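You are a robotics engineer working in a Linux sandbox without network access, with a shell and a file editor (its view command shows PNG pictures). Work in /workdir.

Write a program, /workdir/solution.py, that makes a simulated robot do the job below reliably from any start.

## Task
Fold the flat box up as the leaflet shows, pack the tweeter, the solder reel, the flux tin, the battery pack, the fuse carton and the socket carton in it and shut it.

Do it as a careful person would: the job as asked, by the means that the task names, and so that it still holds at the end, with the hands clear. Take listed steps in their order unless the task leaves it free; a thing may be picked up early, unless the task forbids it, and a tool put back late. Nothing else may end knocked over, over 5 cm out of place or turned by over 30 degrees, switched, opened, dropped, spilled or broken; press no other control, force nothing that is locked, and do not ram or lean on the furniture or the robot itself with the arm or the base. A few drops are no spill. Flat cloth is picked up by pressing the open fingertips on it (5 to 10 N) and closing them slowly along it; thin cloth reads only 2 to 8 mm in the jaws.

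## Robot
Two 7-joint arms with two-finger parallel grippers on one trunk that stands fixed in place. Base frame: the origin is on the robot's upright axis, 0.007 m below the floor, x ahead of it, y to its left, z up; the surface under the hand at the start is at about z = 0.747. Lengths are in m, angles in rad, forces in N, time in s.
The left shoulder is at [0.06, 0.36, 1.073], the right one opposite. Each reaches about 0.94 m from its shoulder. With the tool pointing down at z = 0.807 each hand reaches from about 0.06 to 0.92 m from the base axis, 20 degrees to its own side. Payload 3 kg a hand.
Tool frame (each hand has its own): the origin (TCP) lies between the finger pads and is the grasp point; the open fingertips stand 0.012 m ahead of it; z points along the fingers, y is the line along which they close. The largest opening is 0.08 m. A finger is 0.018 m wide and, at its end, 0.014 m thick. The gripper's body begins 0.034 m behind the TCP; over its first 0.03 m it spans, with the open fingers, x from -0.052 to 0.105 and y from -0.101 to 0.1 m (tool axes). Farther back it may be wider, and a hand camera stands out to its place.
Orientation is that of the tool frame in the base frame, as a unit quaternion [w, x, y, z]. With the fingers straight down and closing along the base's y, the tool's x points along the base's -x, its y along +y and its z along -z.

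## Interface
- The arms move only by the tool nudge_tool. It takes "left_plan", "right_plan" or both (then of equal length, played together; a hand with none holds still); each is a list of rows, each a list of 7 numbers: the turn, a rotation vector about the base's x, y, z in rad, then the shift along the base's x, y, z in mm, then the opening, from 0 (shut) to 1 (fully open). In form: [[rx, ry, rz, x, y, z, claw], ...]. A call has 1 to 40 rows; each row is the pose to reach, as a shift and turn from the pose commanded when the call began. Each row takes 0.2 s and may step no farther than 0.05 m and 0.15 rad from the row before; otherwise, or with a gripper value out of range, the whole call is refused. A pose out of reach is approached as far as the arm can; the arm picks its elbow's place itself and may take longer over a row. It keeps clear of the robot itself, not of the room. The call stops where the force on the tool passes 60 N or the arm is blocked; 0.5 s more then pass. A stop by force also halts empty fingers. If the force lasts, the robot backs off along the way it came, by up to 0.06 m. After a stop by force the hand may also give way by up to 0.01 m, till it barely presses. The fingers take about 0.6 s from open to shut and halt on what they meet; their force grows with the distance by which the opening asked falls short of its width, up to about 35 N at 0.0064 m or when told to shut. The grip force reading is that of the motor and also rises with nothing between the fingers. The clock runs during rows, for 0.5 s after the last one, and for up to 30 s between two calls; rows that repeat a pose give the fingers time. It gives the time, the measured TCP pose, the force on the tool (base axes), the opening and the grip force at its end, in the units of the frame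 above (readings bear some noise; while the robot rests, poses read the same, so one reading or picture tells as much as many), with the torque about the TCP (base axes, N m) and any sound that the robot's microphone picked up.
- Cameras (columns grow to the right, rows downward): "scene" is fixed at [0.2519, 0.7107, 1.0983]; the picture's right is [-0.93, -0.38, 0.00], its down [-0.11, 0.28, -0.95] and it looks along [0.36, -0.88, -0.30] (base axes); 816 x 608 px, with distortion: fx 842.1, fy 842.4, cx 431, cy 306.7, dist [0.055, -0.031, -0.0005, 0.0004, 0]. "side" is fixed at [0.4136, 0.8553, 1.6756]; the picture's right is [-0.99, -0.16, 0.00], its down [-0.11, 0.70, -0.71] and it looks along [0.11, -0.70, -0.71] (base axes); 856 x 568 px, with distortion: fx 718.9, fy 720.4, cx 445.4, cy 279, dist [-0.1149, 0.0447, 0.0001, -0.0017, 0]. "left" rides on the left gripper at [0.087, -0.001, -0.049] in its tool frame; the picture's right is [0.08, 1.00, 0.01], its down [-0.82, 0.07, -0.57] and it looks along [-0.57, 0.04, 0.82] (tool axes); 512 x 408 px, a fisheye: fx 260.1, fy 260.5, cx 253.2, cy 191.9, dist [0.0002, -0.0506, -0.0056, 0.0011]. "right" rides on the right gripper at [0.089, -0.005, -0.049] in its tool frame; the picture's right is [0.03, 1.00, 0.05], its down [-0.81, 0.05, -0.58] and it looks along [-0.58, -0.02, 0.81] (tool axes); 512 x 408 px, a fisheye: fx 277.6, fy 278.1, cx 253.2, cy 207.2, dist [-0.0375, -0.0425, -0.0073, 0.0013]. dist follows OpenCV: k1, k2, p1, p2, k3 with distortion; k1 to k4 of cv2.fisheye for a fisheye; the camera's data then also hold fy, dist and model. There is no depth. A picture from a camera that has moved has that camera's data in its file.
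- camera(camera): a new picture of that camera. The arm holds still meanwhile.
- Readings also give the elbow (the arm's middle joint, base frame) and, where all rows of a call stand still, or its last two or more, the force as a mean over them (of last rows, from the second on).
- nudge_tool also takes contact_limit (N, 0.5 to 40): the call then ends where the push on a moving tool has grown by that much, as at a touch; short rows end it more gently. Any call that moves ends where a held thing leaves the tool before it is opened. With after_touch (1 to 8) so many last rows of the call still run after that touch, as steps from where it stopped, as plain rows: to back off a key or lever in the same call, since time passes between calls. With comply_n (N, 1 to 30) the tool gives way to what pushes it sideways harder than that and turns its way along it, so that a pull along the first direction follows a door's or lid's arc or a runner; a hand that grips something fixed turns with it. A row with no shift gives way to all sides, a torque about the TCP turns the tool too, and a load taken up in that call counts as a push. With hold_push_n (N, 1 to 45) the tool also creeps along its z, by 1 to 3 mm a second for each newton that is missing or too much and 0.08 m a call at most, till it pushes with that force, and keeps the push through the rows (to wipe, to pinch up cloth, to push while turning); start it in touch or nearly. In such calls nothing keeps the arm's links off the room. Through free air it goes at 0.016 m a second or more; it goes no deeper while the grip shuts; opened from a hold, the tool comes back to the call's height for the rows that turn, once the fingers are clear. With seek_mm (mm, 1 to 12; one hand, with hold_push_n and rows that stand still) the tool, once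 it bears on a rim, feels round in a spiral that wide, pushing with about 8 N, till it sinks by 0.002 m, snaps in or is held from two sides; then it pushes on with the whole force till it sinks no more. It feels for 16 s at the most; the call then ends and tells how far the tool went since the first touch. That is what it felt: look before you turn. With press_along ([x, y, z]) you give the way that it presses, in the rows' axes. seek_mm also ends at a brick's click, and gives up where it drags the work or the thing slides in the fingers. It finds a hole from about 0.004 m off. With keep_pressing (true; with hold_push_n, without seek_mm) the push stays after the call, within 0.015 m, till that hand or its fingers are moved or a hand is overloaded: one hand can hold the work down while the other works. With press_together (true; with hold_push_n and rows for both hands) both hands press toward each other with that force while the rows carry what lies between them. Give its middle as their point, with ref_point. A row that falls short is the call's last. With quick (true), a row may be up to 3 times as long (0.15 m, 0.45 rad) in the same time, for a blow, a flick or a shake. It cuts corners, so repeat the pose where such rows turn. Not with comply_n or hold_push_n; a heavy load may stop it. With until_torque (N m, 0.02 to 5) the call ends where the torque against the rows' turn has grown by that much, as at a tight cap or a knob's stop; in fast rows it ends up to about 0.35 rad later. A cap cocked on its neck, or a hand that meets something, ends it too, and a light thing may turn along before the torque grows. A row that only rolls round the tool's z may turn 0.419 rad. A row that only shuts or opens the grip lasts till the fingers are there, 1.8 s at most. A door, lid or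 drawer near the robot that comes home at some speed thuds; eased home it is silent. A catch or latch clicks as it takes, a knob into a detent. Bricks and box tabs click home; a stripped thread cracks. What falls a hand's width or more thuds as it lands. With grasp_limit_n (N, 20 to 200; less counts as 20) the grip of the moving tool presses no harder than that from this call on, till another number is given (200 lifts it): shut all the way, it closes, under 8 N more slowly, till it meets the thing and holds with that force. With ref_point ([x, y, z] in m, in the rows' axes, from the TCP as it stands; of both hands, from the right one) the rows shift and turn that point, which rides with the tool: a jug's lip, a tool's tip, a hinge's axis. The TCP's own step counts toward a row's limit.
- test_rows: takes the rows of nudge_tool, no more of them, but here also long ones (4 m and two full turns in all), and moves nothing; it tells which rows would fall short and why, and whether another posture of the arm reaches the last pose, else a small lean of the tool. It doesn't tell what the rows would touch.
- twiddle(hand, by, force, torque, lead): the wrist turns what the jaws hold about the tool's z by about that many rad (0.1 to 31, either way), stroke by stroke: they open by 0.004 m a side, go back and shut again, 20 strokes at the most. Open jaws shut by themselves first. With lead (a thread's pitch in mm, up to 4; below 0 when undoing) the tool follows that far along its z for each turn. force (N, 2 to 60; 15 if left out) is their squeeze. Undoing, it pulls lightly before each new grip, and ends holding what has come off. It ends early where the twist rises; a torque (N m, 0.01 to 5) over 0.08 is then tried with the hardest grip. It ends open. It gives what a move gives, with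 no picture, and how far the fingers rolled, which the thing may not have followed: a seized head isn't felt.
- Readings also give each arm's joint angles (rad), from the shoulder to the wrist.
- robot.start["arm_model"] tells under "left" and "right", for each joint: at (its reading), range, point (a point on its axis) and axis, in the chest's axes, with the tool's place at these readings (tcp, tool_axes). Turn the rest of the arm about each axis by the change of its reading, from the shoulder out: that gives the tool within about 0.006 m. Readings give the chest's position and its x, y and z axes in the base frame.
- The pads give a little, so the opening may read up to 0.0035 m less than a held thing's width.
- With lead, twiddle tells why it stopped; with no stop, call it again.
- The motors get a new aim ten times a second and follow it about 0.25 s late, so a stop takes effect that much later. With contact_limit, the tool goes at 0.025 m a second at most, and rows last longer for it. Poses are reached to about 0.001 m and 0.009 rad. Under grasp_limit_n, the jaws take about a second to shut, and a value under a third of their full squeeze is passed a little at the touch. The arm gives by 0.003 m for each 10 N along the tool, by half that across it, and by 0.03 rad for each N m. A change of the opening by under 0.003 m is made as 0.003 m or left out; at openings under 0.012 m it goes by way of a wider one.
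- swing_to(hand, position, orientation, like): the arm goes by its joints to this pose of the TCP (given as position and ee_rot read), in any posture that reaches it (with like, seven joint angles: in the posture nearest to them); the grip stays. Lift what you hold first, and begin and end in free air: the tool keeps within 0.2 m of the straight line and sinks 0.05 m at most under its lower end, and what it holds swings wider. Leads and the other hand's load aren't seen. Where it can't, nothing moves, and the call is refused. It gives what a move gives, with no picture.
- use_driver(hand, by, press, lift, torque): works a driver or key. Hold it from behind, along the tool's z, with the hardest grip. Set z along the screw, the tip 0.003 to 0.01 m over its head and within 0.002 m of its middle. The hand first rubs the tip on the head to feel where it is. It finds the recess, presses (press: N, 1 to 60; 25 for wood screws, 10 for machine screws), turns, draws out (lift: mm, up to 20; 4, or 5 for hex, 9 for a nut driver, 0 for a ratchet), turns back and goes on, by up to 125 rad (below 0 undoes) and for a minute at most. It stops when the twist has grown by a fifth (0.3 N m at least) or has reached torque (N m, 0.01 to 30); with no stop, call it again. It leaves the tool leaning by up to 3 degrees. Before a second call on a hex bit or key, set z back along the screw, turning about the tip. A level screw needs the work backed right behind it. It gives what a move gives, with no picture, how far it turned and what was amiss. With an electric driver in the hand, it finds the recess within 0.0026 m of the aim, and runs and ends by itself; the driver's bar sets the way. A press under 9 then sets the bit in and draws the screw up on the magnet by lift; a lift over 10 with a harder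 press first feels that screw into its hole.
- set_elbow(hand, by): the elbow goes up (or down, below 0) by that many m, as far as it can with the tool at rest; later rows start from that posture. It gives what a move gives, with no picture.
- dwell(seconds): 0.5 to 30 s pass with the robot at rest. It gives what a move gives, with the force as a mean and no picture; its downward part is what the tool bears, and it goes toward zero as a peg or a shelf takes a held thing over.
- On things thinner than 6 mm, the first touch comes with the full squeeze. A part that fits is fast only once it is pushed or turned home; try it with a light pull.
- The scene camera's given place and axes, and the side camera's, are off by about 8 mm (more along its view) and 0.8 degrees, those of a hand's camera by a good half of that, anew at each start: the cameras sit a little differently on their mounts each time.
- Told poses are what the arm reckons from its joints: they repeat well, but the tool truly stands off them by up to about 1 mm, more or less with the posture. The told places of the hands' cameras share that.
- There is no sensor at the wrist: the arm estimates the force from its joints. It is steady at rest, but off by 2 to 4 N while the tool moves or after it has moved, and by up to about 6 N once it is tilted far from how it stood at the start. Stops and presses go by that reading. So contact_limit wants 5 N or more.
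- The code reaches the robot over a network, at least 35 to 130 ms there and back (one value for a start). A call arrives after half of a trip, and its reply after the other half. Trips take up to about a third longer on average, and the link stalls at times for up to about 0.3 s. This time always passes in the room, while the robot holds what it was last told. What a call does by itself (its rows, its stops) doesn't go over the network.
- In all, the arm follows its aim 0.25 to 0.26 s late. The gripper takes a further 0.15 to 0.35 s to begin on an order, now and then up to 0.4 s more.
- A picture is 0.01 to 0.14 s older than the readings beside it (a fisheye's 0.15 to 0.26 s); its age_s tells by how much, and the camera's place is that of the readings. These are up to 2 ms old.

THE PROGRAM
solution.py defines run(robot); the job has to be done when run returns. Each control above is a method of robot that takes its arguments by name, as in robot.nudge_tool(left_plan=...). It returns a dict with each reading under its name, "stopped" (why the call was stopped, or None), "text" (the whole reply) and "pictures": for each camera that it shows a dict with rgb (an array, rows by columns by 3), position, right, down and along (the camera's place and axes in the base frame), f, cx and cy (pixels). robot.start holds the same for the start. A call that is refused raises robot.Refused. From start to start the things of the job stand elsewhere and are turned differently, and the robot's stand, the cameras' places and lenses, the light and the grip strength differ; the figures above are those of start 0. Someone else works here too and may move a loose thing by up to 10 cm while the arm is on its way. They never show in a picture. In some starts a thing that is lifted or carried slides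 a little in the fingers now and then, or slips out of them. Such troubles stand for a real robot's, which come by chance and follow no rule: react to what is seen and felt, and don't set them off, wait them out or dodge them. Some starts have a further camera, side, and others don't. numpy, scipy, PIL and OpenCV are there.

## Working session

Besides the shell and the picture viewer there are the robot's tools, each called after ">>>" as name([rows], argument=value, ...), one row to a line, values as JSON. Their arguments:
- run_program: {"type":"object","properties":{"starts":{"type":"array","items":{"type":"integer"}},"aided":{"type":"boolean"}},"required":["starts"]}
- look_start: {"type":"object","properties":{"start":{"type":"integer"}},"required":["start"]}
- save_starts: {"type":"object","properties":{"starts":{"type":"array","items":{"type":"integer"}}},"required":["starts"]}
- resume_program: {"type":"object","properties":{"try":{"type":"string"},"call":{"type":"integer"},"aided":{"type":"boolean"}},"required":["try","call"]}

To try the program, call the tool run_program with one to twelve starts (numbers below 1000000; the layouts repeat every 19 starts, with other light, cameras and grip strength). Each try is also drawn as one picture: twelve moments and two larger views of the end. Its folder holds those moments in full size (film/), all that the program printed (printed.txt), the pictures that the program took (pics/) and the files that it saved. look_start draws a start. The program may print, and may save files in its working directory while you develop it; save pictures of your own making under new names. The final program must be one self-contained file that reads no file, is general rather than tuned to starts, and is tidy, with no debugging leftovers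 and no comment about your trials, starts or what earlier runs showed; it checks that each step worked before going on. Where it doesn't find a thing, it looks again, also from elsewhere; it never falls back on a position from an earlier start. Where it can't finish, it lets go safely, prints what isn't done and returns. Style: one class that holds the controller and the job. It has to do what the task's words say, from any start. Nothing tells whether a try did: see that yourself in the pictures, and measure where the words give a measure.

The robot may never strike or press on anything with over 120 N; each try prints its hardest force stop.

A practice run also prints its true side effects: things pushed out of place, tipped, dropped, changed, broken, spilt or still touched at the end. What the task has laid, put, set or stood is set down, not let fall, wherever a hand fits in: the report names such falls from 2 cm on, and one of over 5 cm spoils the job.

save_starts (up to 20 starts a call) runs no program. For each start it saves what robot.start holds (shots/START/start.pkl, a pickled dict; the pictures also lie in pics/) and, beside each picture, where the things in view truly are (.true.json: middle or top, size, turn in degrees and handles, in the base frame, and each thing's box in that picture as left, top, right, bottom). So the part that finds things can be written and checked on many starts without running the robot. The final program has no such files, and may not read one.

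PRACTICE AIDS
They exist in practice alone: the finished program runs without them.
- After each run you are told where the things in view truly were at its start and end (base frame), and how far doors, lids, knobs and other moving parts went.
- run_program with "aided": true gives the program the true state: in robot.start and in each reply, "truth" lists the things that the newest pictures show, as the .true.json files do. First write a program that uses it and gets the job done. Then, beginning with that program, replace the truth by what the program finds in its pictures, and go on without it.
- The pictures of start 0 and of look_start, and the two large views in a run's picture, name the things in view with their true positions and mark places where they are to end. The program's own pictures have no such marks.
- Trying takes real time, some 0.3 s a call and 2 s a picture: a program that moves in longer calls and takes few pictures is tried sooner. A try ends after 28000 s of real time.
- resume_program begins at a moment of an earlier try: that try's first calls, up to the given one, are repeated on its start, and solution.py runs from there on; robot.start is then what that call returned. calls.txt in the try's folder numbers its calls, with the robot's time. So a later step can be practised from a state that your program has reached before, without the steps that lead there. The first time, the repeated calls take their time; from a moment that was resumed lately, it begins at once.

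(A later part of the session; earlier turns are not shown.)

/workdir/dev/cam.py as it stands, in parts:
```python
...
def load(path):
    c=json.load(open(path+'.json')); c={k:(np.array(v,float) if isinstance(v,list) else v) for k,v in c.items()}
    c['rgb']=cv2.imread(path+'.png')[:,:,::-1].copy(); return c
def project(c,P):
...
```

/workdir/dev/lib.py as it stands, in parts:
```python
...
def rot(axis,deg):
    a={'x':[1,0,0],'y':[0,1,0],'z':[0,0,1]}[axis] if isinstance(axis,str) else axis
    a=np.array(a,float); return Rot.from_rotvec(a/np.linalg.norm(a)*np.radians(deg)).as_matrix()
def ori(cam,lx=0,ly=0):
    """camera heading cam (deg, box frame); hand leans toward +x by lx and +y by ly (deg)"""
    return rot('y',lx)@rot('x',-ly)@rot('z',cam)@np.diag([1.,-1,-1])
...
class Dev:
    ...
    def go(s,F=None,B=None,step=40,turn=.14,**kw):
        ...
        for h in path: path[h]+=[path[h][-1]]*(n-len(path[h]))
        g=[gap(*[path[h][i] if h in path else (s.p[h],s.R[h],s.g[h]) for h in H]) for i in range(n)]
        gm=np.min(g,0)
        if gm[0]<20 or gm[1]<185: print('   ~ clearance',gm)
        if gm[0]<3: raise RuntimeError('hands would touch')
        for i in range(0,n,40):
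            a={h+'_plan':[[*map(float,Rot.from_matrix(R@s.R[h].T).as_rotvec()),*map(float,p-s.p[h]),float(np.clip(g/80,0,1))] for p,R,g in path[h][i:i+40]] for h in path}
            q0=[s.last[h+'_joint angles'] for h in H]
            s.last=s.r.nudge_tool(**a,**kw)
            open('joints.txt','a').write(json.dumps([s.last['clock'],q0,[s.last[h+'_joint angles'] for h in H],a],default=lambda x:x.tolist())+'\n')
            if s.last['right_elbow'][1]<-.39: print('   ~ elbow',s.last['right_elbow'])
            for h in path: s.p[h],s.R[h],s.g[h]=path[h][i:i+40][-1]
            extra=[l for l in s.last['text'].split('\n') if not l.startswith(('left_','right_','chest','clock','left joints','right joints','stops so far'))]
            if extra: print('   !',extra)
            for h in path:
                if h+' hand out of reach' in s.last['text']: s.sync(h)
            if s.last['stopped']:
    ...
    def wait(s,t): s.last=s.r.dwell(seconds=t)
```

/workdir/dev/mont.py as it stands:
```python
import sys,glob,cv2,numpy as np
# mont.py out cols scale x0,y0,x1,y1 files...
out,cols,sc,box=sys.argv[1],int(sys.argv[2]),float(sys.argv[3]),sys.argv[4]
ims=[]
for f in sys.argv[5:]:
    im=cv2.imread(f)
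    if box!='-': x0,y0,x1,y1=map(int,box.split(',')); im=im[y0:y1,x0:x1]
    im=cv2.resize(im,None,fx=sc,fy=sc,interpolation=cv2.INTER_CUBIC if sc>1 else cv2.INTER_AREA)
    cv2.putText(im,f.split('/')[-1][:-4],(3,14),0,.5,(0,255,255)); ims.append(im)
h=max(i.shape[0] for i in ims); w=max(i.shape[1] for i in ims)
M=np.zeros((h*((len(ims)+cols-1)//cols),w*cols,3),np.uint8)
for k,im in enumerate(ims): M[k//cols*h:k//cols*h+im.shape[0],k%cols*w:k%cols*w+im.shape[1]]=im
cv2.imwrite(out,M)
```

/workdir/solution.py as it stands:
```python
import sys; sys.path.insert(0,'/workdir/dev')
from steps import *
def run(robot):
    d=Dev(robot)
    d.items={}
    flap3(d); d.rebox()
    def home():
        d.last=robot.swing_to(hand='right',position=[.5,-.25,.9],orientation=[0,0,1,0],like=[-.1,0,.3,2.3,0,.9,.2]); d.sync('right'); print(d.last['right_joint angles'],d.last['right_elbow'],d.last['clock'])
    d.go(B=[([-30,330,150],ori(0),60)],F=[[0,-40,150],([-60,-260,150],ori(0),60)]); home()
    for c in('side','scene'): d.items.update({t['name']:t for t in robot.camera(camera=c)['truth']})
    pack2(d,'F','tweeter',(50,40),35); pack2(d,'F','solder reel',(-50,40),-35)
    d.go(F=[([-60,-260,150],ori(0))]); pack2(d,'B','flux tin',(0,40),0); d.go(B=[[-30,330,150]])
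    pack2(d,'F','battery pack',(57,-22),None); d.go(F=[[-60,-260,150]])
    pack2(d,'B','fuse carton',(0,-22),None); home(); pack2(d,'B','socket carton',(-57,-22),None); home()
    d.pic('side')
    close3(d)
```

View /workdir/runs/047_start3/film.png

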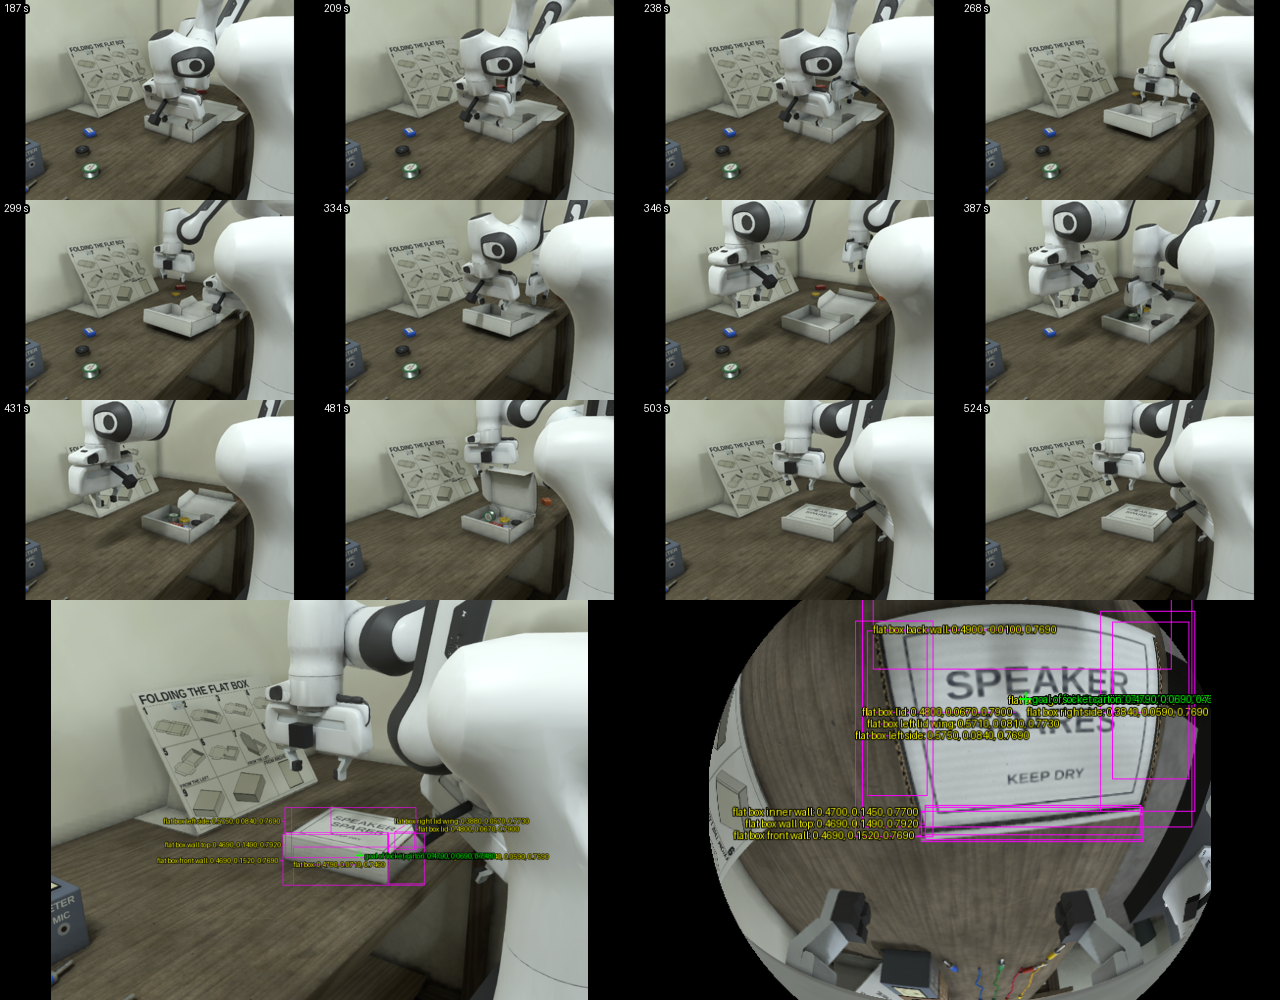

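```bash
cd /workdir; grep -E " (4[2-9][0-9]|5[0-9][0-9])\.[0-9] s" runs/047_start3/calls.txt | tr '\n' ';' | sed 's/nudge_tool/n/g'; ls runs/047_start3/pics; python - <<'EOF'
import json
for l in open('/workdir/runs/047_start3/joints.txt'):
    t,q0,q1,a=json.loads(l)
    if 427<t<450: print(t,len(a['right_plan']),[round(x,2) for x in a['right_plan'][-1]])
t=json.load(open('/workdir/shots/3/pics/000_side.true.json'))
print([ (x['name'],x.get('size')) for x in t if 'box' not in x['name']])
EOF
```

```text
190 421.0 s n;191 422.5 s n;192 423.6 s n;193 425.0 s n;194 427.5 s swing_to;195 430.9 s n;196 432.3 s n;197 434.8 s n;198 437.3 s n;199 445.9 s n;200 446.8 s n;201 447.9 s n;202 449.3 s n;203 451.8 s swing_to;204 451.8 s camera;205 456.4 s n;206 459.7 s n;207 461.3 s n;208 468.6 s n;209 473.0 s n;210 475.6 s dwell;211 476.9 s n;212 481.0 s n;213 481.1 s camera;214 482.6 s n;215 485.1 s n;216 486.9 s n;217 488.4 s n;218 490.0 s n;219 491.1 s n;220 492.1 s n;221 492.1 s camera;222 493.3 s n;223 494.4 s n;224 496.6 s n;225 497.5 s n;226 502.1 s dwell;227 503.2 s n;228 503.3 s camera;229 523.8 s dwell;230 523.9 s camera;231 523.9 s camera;196_side.json
196_side.png
197_scene.json
197_scene.png
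250_side.json
250_side.png
261_scene.json
261_scene.png
269_side.json
269_side.png
276_scene.json
276_scene.png
278_scene.json
278_scene.png
279_side.json
279_side.png
430.9 11 [-0.0, 0.0, -1.05, -80.3, -110.8, -102.8, 0.75]
432.3 4 [0.0, 0.0, 0.0, 0.0, 0.0, -33.0, 0.75]
434.8 1 [0.0, 0.0, 0.0, 0.0, 0.0, 0.0, 0.0]
437.3 19 [0.0, 0.0, 1.05, 110.0, 459.0, 43.0, 0.0]
445.9 40 [0.0, 0.0, 0.0, 66.89, 279.73, -124.1, 0.0]
446.8 2 [0.0, 0.0, 0.0, 3.34, 13.99, -6.2, 0.0]
447.9 1 [0.0, 0.0, 0.0, 0.0, 0.0, 0.0, 0.46]
449.3 4 [0.0, 0.0, 0.0, 0.0, 0.0, 130.0, 0.46]Traceback (most recent call last):
  File "<stdin>", line 6, in <module>
TypeError: string indices must be integers, not 'str'
```

```bash
cd /workdir
python - <<'EOF'
import sys; sys.path.insert(0,'/workdir/dev')
from cam import *
ims=[]
for n in('250_side','261_scene'):
    c=load('/workdir/runs/047_start3/pics/'+n); u,v=project(c,[.472,.06,.77]).astype(int)
    ims.append(cv2.resize(c['rgb'][v-90:v+70,u-130:u+130,::-1],None,fx=2.4,fy=2.4,interpolation=cv2.INTER_CUBIC))
cv2.imwrite('/workdir/dev/a.png',np.hstack(ims))
EOF
head -c 1500 shots/3/pics/000_side.true.json
```

```text
{"time_s": 0.0, "things": [{"name": "flat box", "centre": [0.514, 0.082, 0.746], "size": [0.193, 0.163, 0.003], "yaw": 175.0, "tilt": 0, "foot_top_z": [0.745, 0.748], "box": [342, 290, 456, 351]}, {"name": "tweeter", "centre": [0.592, 0.393, 0.756], "size": [0.04, 0.04, 0.022], "yaw": -35.0, "tilt": 0, "foot_top_z": [0.745, 0.767], "box": [332, 435, 359, 460]}, {"name": "flat box inside", "top": [0.514, 0.08, 0.748], "size": [0.166, 0.126], "yaw": 175.0}, {"name": "solder reel", "centre": [0.49, 0.442, 0.755], "size": [0.041, 0.041, 0.021], "yaw": 116.0, "tilt": 0, "foot_top_z": [0.745, 0.766], "box": [398, 459, 426, 489]}, {"name": "flux tin",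 "centre": [0.684, -0.208, 0.753], "size": [0.039, 0.039, 0.017], "yaw": 71.0, "tilt": 0, "foot_top_z": [0.745, 0.762], "box": [318, 223, 336, 239]}, {"name": "battery pack", "centre": [0.442, 0.356, 0.753], "size": [0.052, 0.03, 0.016], "yaw": 163.0, "tilt": 0, "foot_top_z": [0.745, 0.761], "box": [425, 418, 461, 442]}, {"name": "fuse carton", "centre": [0.537, -0.282, 0.754], "size": [0.05, 0.032, 0.018], "yaw": 49.0, "tilt": 0, "foot_top_z": [0.745, 0.763], "box": [383, 203, 404, 223]}, {"name": "socket carton", "centre": [0.517, -0.361, 0.755], "size": [0.046, 0.031, 0.021], "yaw": 120.0, "tilt": 0, "foot_top_z": [0.745, 0.765], "box": [395, 184, 409, 203]}, {"name": "flat box left lid wing", "centre": [0.605, -0.133, 0.746], "handles": [[0.616, -0.145, 0.746]], "moves": "turns", "axis": [-0.09, -1.0, 0.0], "pivot": [0.588, -0.129, 
```

View /workdir/dev/a.png

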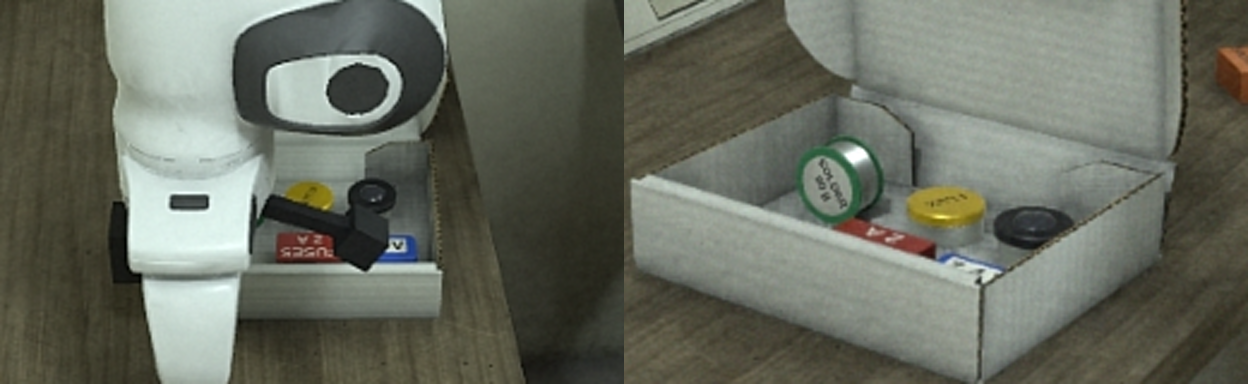

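```bash
cd /workdir; python - <<'EOF'
import json
for l in open('/workdir/runs/047_start3/joints.txt'):
    t,q0,q1,a=json.loads(l)
    if 346<t<392:
        for k in a: print(t,k,len(a[k]),[round(x,2) for x in a[k][-1][2:6]],round(a[k][-1][6]*80,1))
t=json.load(open('/workdir/runs/047_start3/pics/250_side.json')); print(t)
EOF
python dev/mont.py dev/a.png 2 1.5 330,250,640,480 runs/047_start3/film/06* runs/047_start3/film/07*
```

```text
348.2 left_plan 8 [0.61, 59.0, 56.0, -110.0] 60.0
349.6 left_plan 4 [0.0, 0.0, 0.0, -33.0] 60.0
351.7 left_plan 1 [0.0, 0.0, 0.0, 0.0] 0.0
355.7 left_plan 17 [0.0, -169.0, -356.0, 43.0] 0.0
357.2 left_plan 5 [0.0, 0.0, 0.0, -40.0] 0.0
358.4 left_plan 1 [0.0, 0.0, 0.0, 0.0] 45.6
359.7 left_plan 4 [0.0, 0.0, 0.0, 130.0] 45.6
363.1 left_plan 14 [-1.22, 67.0, 405.0, -100.0] 60.0
364.4 left_plan 4 [0.0, 0.0, 0.0, -33.0] 60.0
366.4 left_plan 1 [0.0, 0.0, 0.0, 0.0] 0.0
370.5 left_plan 18 [0.0, 33.0, -405.0, 43.0] 0.0
372.0 left_plan 5 [0.0, 0.0, 0.0, -40.0] 0.0
373.2 left_plan 1 [0.0, 0.0, 0.0, 0.0] 46.1
374.5 left_plan 4 [0.0, 0.0, 0.0, 130.0] 46.1
377.4 left_plan 8 [0.61, 10.0, 300.0, 10.0] 46.1
379.6 right_plan 8 [0.0, 184.1, 42.1, -103.3] 60.0
380.9 right_plan 4 [0.0, 0.0, 0.0, -33.0] 60.0
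383.2 right_plan 1 [0.0, 0.0, 0.0, 0.0] 0.0
387.0 right_plan 16 [0.0, -211.0, 245.0, 43.0] 0.0
388.5 right_plan 5 [0.0, 0.0, 0.0, -40.0] 0.0
389.7 right_plan 1 [0.0, 0.0, 0.0, 0.0] 45.0
391.0 right_plan 4 [0.0, 0.0, 0.0, 130.0] 45.0
{'position': [0.4664, 1.1029, 1.6237], 'right': [-0.9997, 0.0238, 0.0], 'down': [0.0144, 0.6047, -0.7963], 'along': [-0.019, -0.7961, -0.6049], 'f': 718.9, 'cx': 441.5, 'cy': 279.6, 'fy': 720.5, 'dist': [-0.1118, 0.0384, -0.002, 0.0006, 0], 'model': 'radial', 'age_s': 0.015}
```

```bash
cd /workdir
python - <<'EOF'
import cv2,numpy as np
ims=[]
for s in [1,2,4,5,6,7,8,9,10,11,12,13,14,15,16,17,18,101,2007,999999]:
    im=cv2.imread(f'/workdir/shots/{s}/pics/000_scene.png'); im=cv2.resize(im,None,fx=.42,fy=.42,interpolation=cv2.INTER_AREA); cv2.putText(im,str(s),(3,14),0,.5,(0,255,255)); ims.append(im)
cv2.imwrite('/workdir/dev/a.png',np.vstack([np.hstack(ims[i:i+4]) for i in range(0,20,4)]))
EOF
```

```text
(no output)
```

View /workdir/dev/a.png

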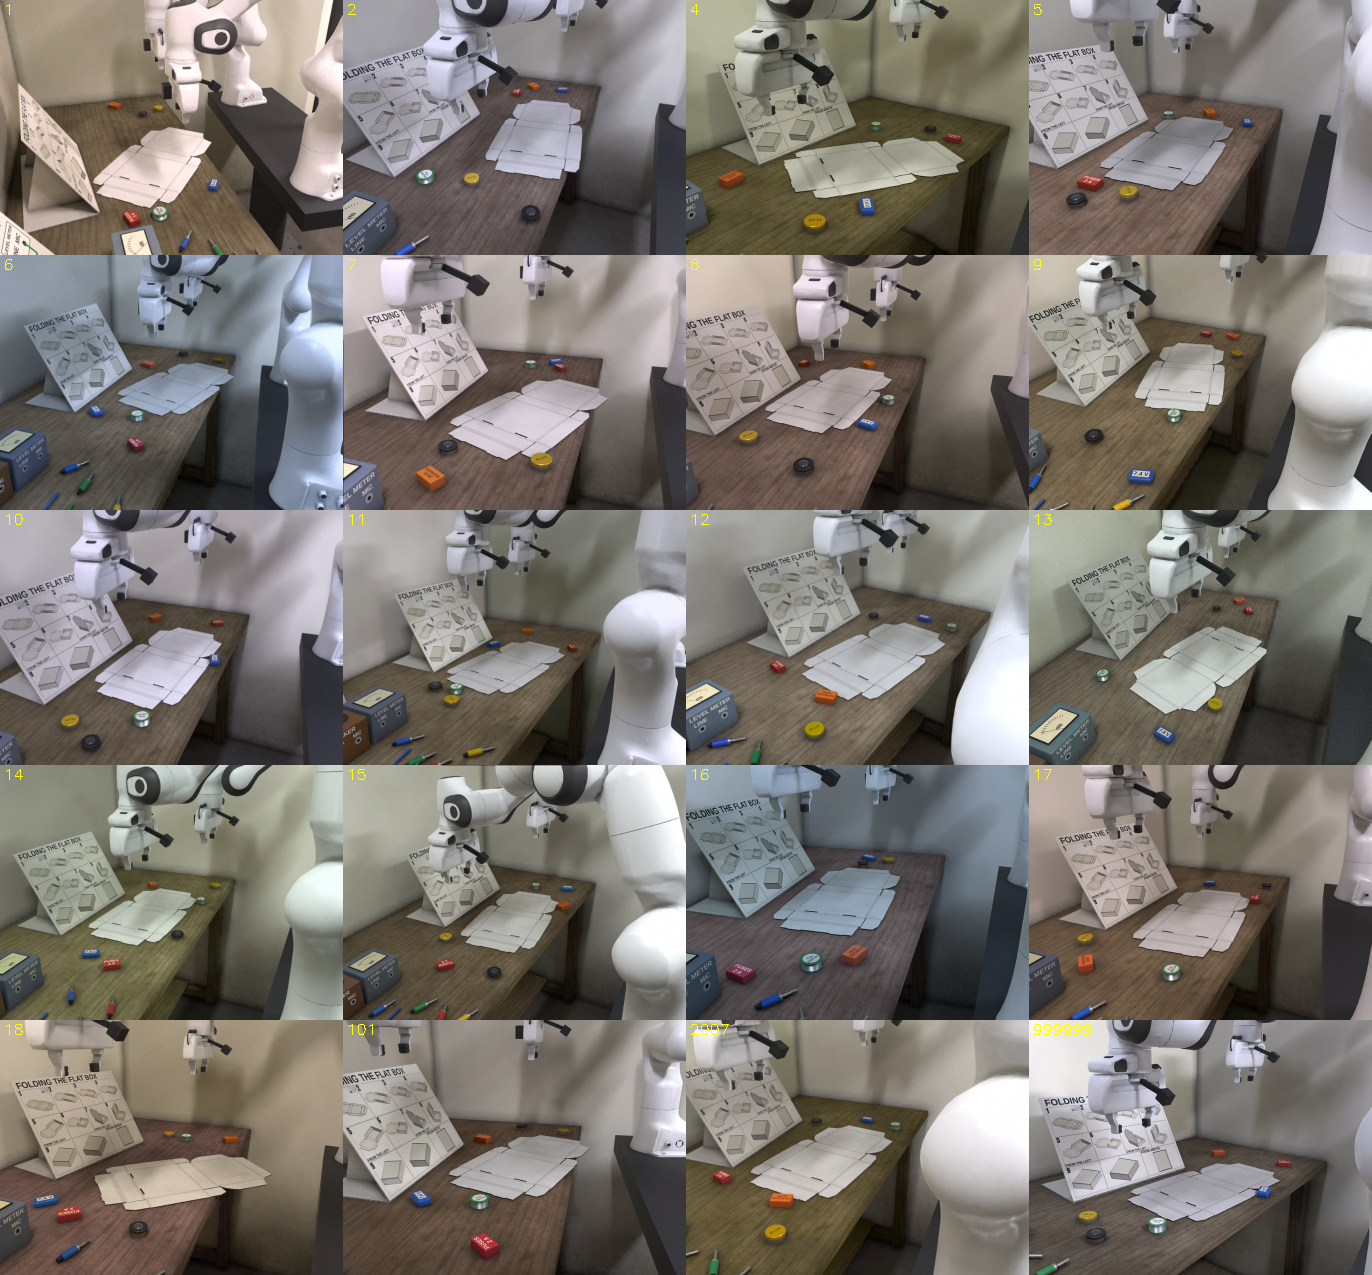

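```bash
cd /workdir
cat > dev/geo.py <<'EOF'
import cv2
import numpy as np
from scipy.optimize import least_squares
from scipy.spatial.transform import Rotation

def sind(a): return np.sin(np.radians(a))
def cosd(a): return np.cos(np.radians(a))
X, Y, Z = np.eye(3)
def turn(axis, degrees):
    return cv2.Rodrigues(np.asarray(axis, float) * np.radians(degrees))[0]
CARD = 3.0
def _panels():
    def band(*half): return [*half, *[(-x, y) for x, y in half[::-1]]]
    out = {'floor': (None, band((96.5, -81.5), (96.5, 81.5))),
           'front': ('floor', band((96.5, -81.5), (96.5, -126.5))),
           'top': ('front', band((96.5, -126.5), (96.5, -133.6))),
           'inner': ('top', band((92, -133.6), (92, -177), (70, -177), (70, -179.5), (37, -179.5), (37, -177))),
           'back': ('floor', band((96.5, 81.5), (96.5, 126.5))),
           'lid': ('back', band((92, 126.5), (92, 279.6))),
           'flap': ('lid', band((88, 279.6), (76, 319)))}
    for s, tag in ((1, '+'), (-1, '-')):
        for name, parent, line in (
                ('side', 'floor', [(96.5, -78.4), (142, -78.4), (142, 78.4), (96.5, 78.4)]),
                ('front ear', 'side' + tag, [(99.5, -78.4), (99.5, -137.5), (126, -137.5), (140.5, -117), (140.5, -78.4)]),
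                ('back ear', 'side' + tag, [(99.5, 78.4), (99.5, 132), (126, 132), (140.5, 112), (140.5, 78.4)]),
                ('wing', 'lid', [(92, 135), (106, 141), (118, 152), (126, 165), (130, 177), (130, 263), (92, 275)])):
            out[name + tag] = (parent, [(s * x, y) for x, y in line])
    return out
EOF
cat > /tmp/t.py <<'EOF'
import sys; sys.path.insert(0,'/workdir/dev')
from geo import *; from geo import _panels
import cam,json,glob
P=_panels()
# flat outline samples
pts=[];nrm=[]
M=np.zeros((1400,2400),np.uint8); f=lambda p:np.round((np.array(p)[...,::-1]+[230,175])*4).astype(np.int32)
for n,(par,l) in P.items(): cv2.fillPoly(M,[f(l)],1)
for n,(par,l) in P.items():
    l=np.array(l,float)
    for a,b in zip(l,np.roll(l,-1,0)):
        L=np.linalg.norm(b-a); t=(b-a)/L
        if L<30 or min(abs(t))>.01: continue
        for s in np.arange(6,L-5,4):
            for sg in(1,-1):
                nn=sg*np.array([t[1],-t[0]]); p=a+t*s
                if all(M[tuple(f(p+nn*k)[::-1])]==0 for k in(1,5,9)): pts.append(p); nrm.append(nn)
pts=np.c_[pts,np.full(len(pts),3)];nrm=np.c_[nrm,np.zeros(len(pts))]
acc=0;W=0
for d in sorted(glob.glob('/workdir/shots/*/pics'))[:39]:
  for nm in('left','right','scene'):
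    c=cam.load(d+'/000_'+nm); T=[t for t in json.load(open(d+'/000_scene.true.json'))['things'] if t['name']=='flat box'][0]
    g=cv2.GaussianBlur(c['rgb'].astype(np.float32).mean(2),(0,0),.7)
    def pr(x,p): return cam.project(c,(p@(turn(Z,T['yaw'])@turn(x[3:],1)).T+x[:3])/1000+[*T['centre'][:2],T['foot_top_z'][0]])
    x=np.zeros(6)
    for w in(16,8,3,3):
        u=pr(x,pts); t=pr(x,pts+np.cross(Z,nrm))-u; n=np.c_[t[:,1],-t[:,0]]; n*=np.sign((n*(pr(x,pts+nrm)-u)).sum(1))[:,None]; n/=np.linalg.norm(n,axis=1)[:,None]+1e-9
        s=np.arange(-w,w+.1,.25); q=(u[:,None]+n[:,None]*s[:,None]).astype(np.float32)
        S=lambda q:cv2.remap(g,q[...,0].astype('f'),q[...,1].astype('f'),cv2.INTER_CUBIC)
        dd=S(q-n[:,None]*.8)-S(q+n[:,None]*.8); k=dd.argmax(1); ok=(dd.max(1)>20)&(u.min(1)>8)
        if nm!='scene': ok&=(np.hypot(*(u-[c['cx'],c['cy']]).T)<235)&(u[:,1]<270)
        if ok.sum()<60: break
        tg=u+n*s[k][:,None]
        r=least_squares(lambda x:np.r_[((pr(x,pts)-tg)*n).sum(1)[ok],x*[.05,.05,.05,.5,.5,.5]],x,loss='cauchy',f_scale=w/6); x=r.x
    else:
        if np.median(abs(r.fun))>.45: continue
        xs,ys=np.meshgrid(np.arange(1400)/4-175,np.arange(2400)/4-230,indexing='ij'); G=np.stack([xs,ys,3+0*xs],-1)[::8,::8]
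        uv=pr(x,G).astype('f'); J=np.minimum(np.linalg.norm(np.gradient(uv,axis=0),axis=2),np.linalg.norm(np.gradient(uv,axis=1),axis=2))
        w=(uv.min(2)>8)*np.minimum(J,4)**4
        if nm=='scene': continue
        w=w*(np.hypot(uv[...,0]-c['cx'],uv[...,1]-c['cy'])<235)*(uv[...,1]<255)
        up=lambda a:cv2.warpAffine(a.astype('f'),np.float32([[8,0,0],[0,8,0]]),(2400,1400))
        im=cv2.remap(c['rgb'].astype('f').mean(2),up(uv[...,0]),up(uv[...,1]),cv2.INTER_CUBIC); w=up(cv2.erode(w.astype('f'),np.ones((5,5))))
        acc=acc+w*im/np.median(im[(M>0)&(w>0)]); W=W+w
A=acc/np.maximum(W,1e-6); np.save('/tmp/A.npy',A)
im=cv2.cvtColor(np.clip(A*200,0,255).astype(np.uint8),cv2.COLOR_GRAY2BGR)
for n,(par,l) in P.items(): cv2.polylines(im,[f(l)],True,(0,0,255))
cv2.imwrite('/workdir/dev/a.png',np.vstack([im[800:1320,150:1250],im[800:1320,1150:2250]]))
EOF
python /tmp/t.py
```

```text
(no output)
```

View /workdir/dev/a.png

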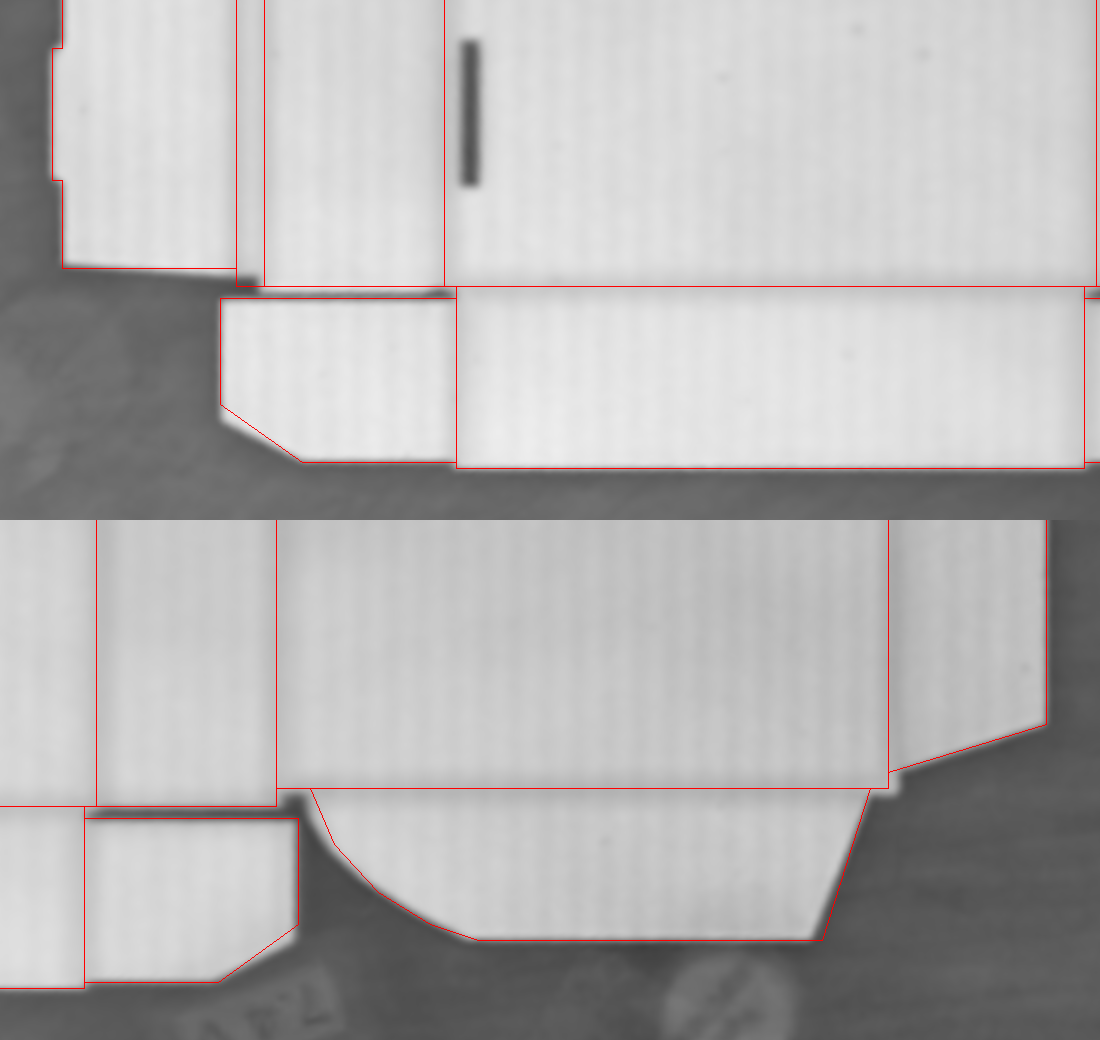

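```bash
cd /workdir; cat > /tmp/t.py <<'EOF'
import sys; sys.path.insert(0,'/workdir/dev')
from geo import *
import cam,json,glob
N=['tweeter','solder reel','flux tin','battery pack','fuse carton','socket carton']
rows={n:[] for n in N}; st={n:[] for n in N+['wood']}
for d in sorted(glob.glob('/workdir/shots/*/pics')):
  T={}
  for f in glob.glob(d+'/*.true.json'): T.update({t['name']:t for t in json.load(open(f))['things']})
  for nm in('left','right'):
    c=cam.load(d+'/000_'+nm); b=T['flat box']
    G=np.stack(np.meshgrid(np.linspace(-80,80,9),np.linspace(-160,260,20),[3]),-1).reshape(-1,3)@turn(Z,b['yaw']).T/1000+b['centre']
    u=cam.project(c,G).astype(int); ok=(u.min(1)>3)&(u[:,1]<260)&(u[:,0]<490)
    if ok.sum()<8: continue
    white=np.median(c['rgb'][u[ok,1],u[ok,0]],0); im=(c['rgb']/white).astype('f'); hsv=cv2.cvtColor(im,cv2.COLOR_RGB2HSV)
    for n in N:
        u,v=cam.project(c,T[n]['centre']).astype(int)
        if min(u,v)<22 or v>270 or u>489 or np.hypot(u-c['cx'],v-c['cy'])>225: continue
        rows[n].append(cv2.resize(np.clip(im[v-22:v+22,u-22:u+22,::-1]*210,0,255).astype(np.uint8),(77,77),interpolation=cv2.INTER_CUBIC))
        h=hsv[v-12:v+12,u-12:u+12].reshape(-1,3).copy(); h[:,0]=(h[:,0]+60)%360-60
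        ch=h[:,1]*h[:,2]
        key=-h[:,2] if n=='tweeter' else ch*(abs(h[:,0]-140)<50) if n=='solder reel' else ch
        st[n].append(np.median(h[np.argsort(-key)[:30]],0))
        w=hsv[v-22:v+22,u-22:u+22].reshape(-1,3).copy(); w[:,0]=(w[:,0]+60)%360-60; st['wood'].append(np.median(w,0))
for n,v in st.items(): print(n,len(v),np.round(np.percentile(v,[0,10,50,90,100],axis=0).T,2).tolist())
cv2.imwrite('/workdir/dev/a.png',np.vstack([np.hstack((r*3)[:17]) for r in rows.values()]))
EOF
python /tmp/t.py
```

```text
tweeter 40 [[9.45, 23.83, 41.96, 213.51, 234.2], [0.03, 0.06, 0.11, 0.22, 0.27], [0.11, 0.14, 0.18, 0.24, 0.35]]
solder reel 49 [[106.95, 122.06, 132.52, 140.95, 145.15], [0.19, 0.25, 0.47, 0.55, 0.59], [0.4, 0.49, 0.63, 0.79, 0.94]]
flux tin 40 [[39.76, 43.04, 48.33, 52.42, 53.71], [0.46, 0.7, 0.8, 0.93, 0.99], [0.66, 0.78, 1.0, 1.29, 1.39]]
battery pack 42 [[214.83, 217.13, 221.82, 226.11, 226.93], [0.57, 0.63, 0.68, 0.74, 0.76], [0.65, 0.73, 0.86, 1.08, 1.39]]
fuse carton 34 [[-12.74, -7.48, 1.92, 11.73, 15.21], [0.21, 0.58, 0.68, 0.76, 0.84], [0.55, 0.71, 0.86, 1.08, 1.37]]
socket carton 40 [[13.68, 15.29, 22.8, 28.05, 31.55], [0.6, 0.67, 0.79, 0.87, 0.94], [0.74, 0.86, 0.99, 1.17, 1.41]]
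wood 245 [[2.79, 19.35, 34.26, 47.68, 223.15], [0.16, 0.21, 0.29, 0.43, 0.77], [0.3, 0.39, 0.52, 0.67, 1.11]]
```

View /workdir/dev/a.png

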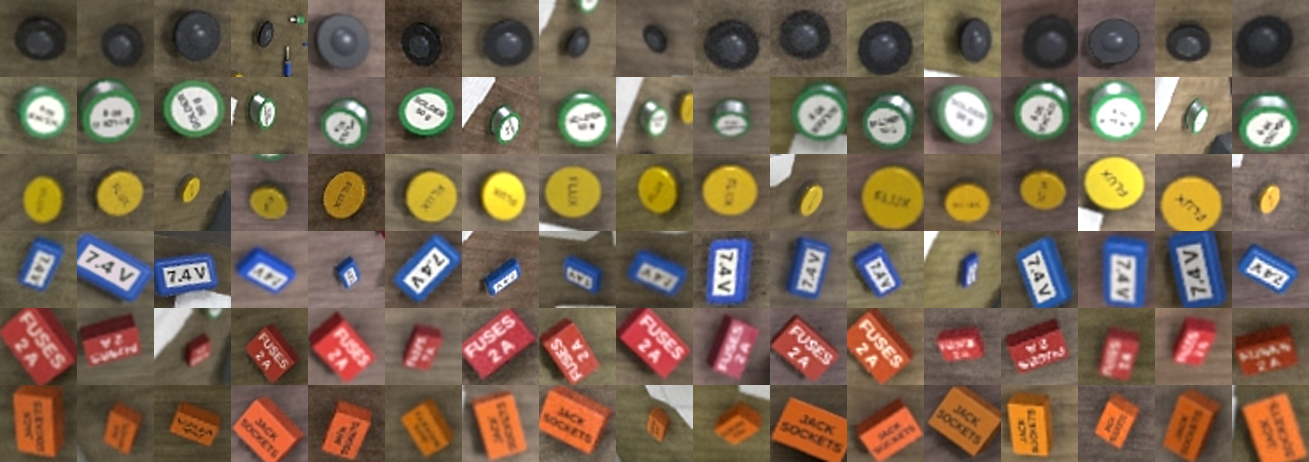

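```bash
cd /workdir; cat > solution.py <<'EOF'
import sys,pickle; sys.path.insert(0,'/workdir/dev')
from steps import *
def run(robot):
    d=Dev(robot,[0,0,.74,180]); out=[]
    for x,y,z,yaw,tilt in((450,300,330,0,15),(600,270,310,25,20),(520,170,280,-65,5)):
        P=lambda s:([-x,-s*y,z],rot('z',s*yaw)@ori(0,-tilt),80)
        d.go(F=[P(1)],B=[P(-1)]); d.wait(.5)
        for h in H: out.append((h,robot.camera(camera=h)['pictures'][h],d.last))
    pickle.dump(out,open('views.pkl','wb'))
EOF
```

```text
(no output)
```

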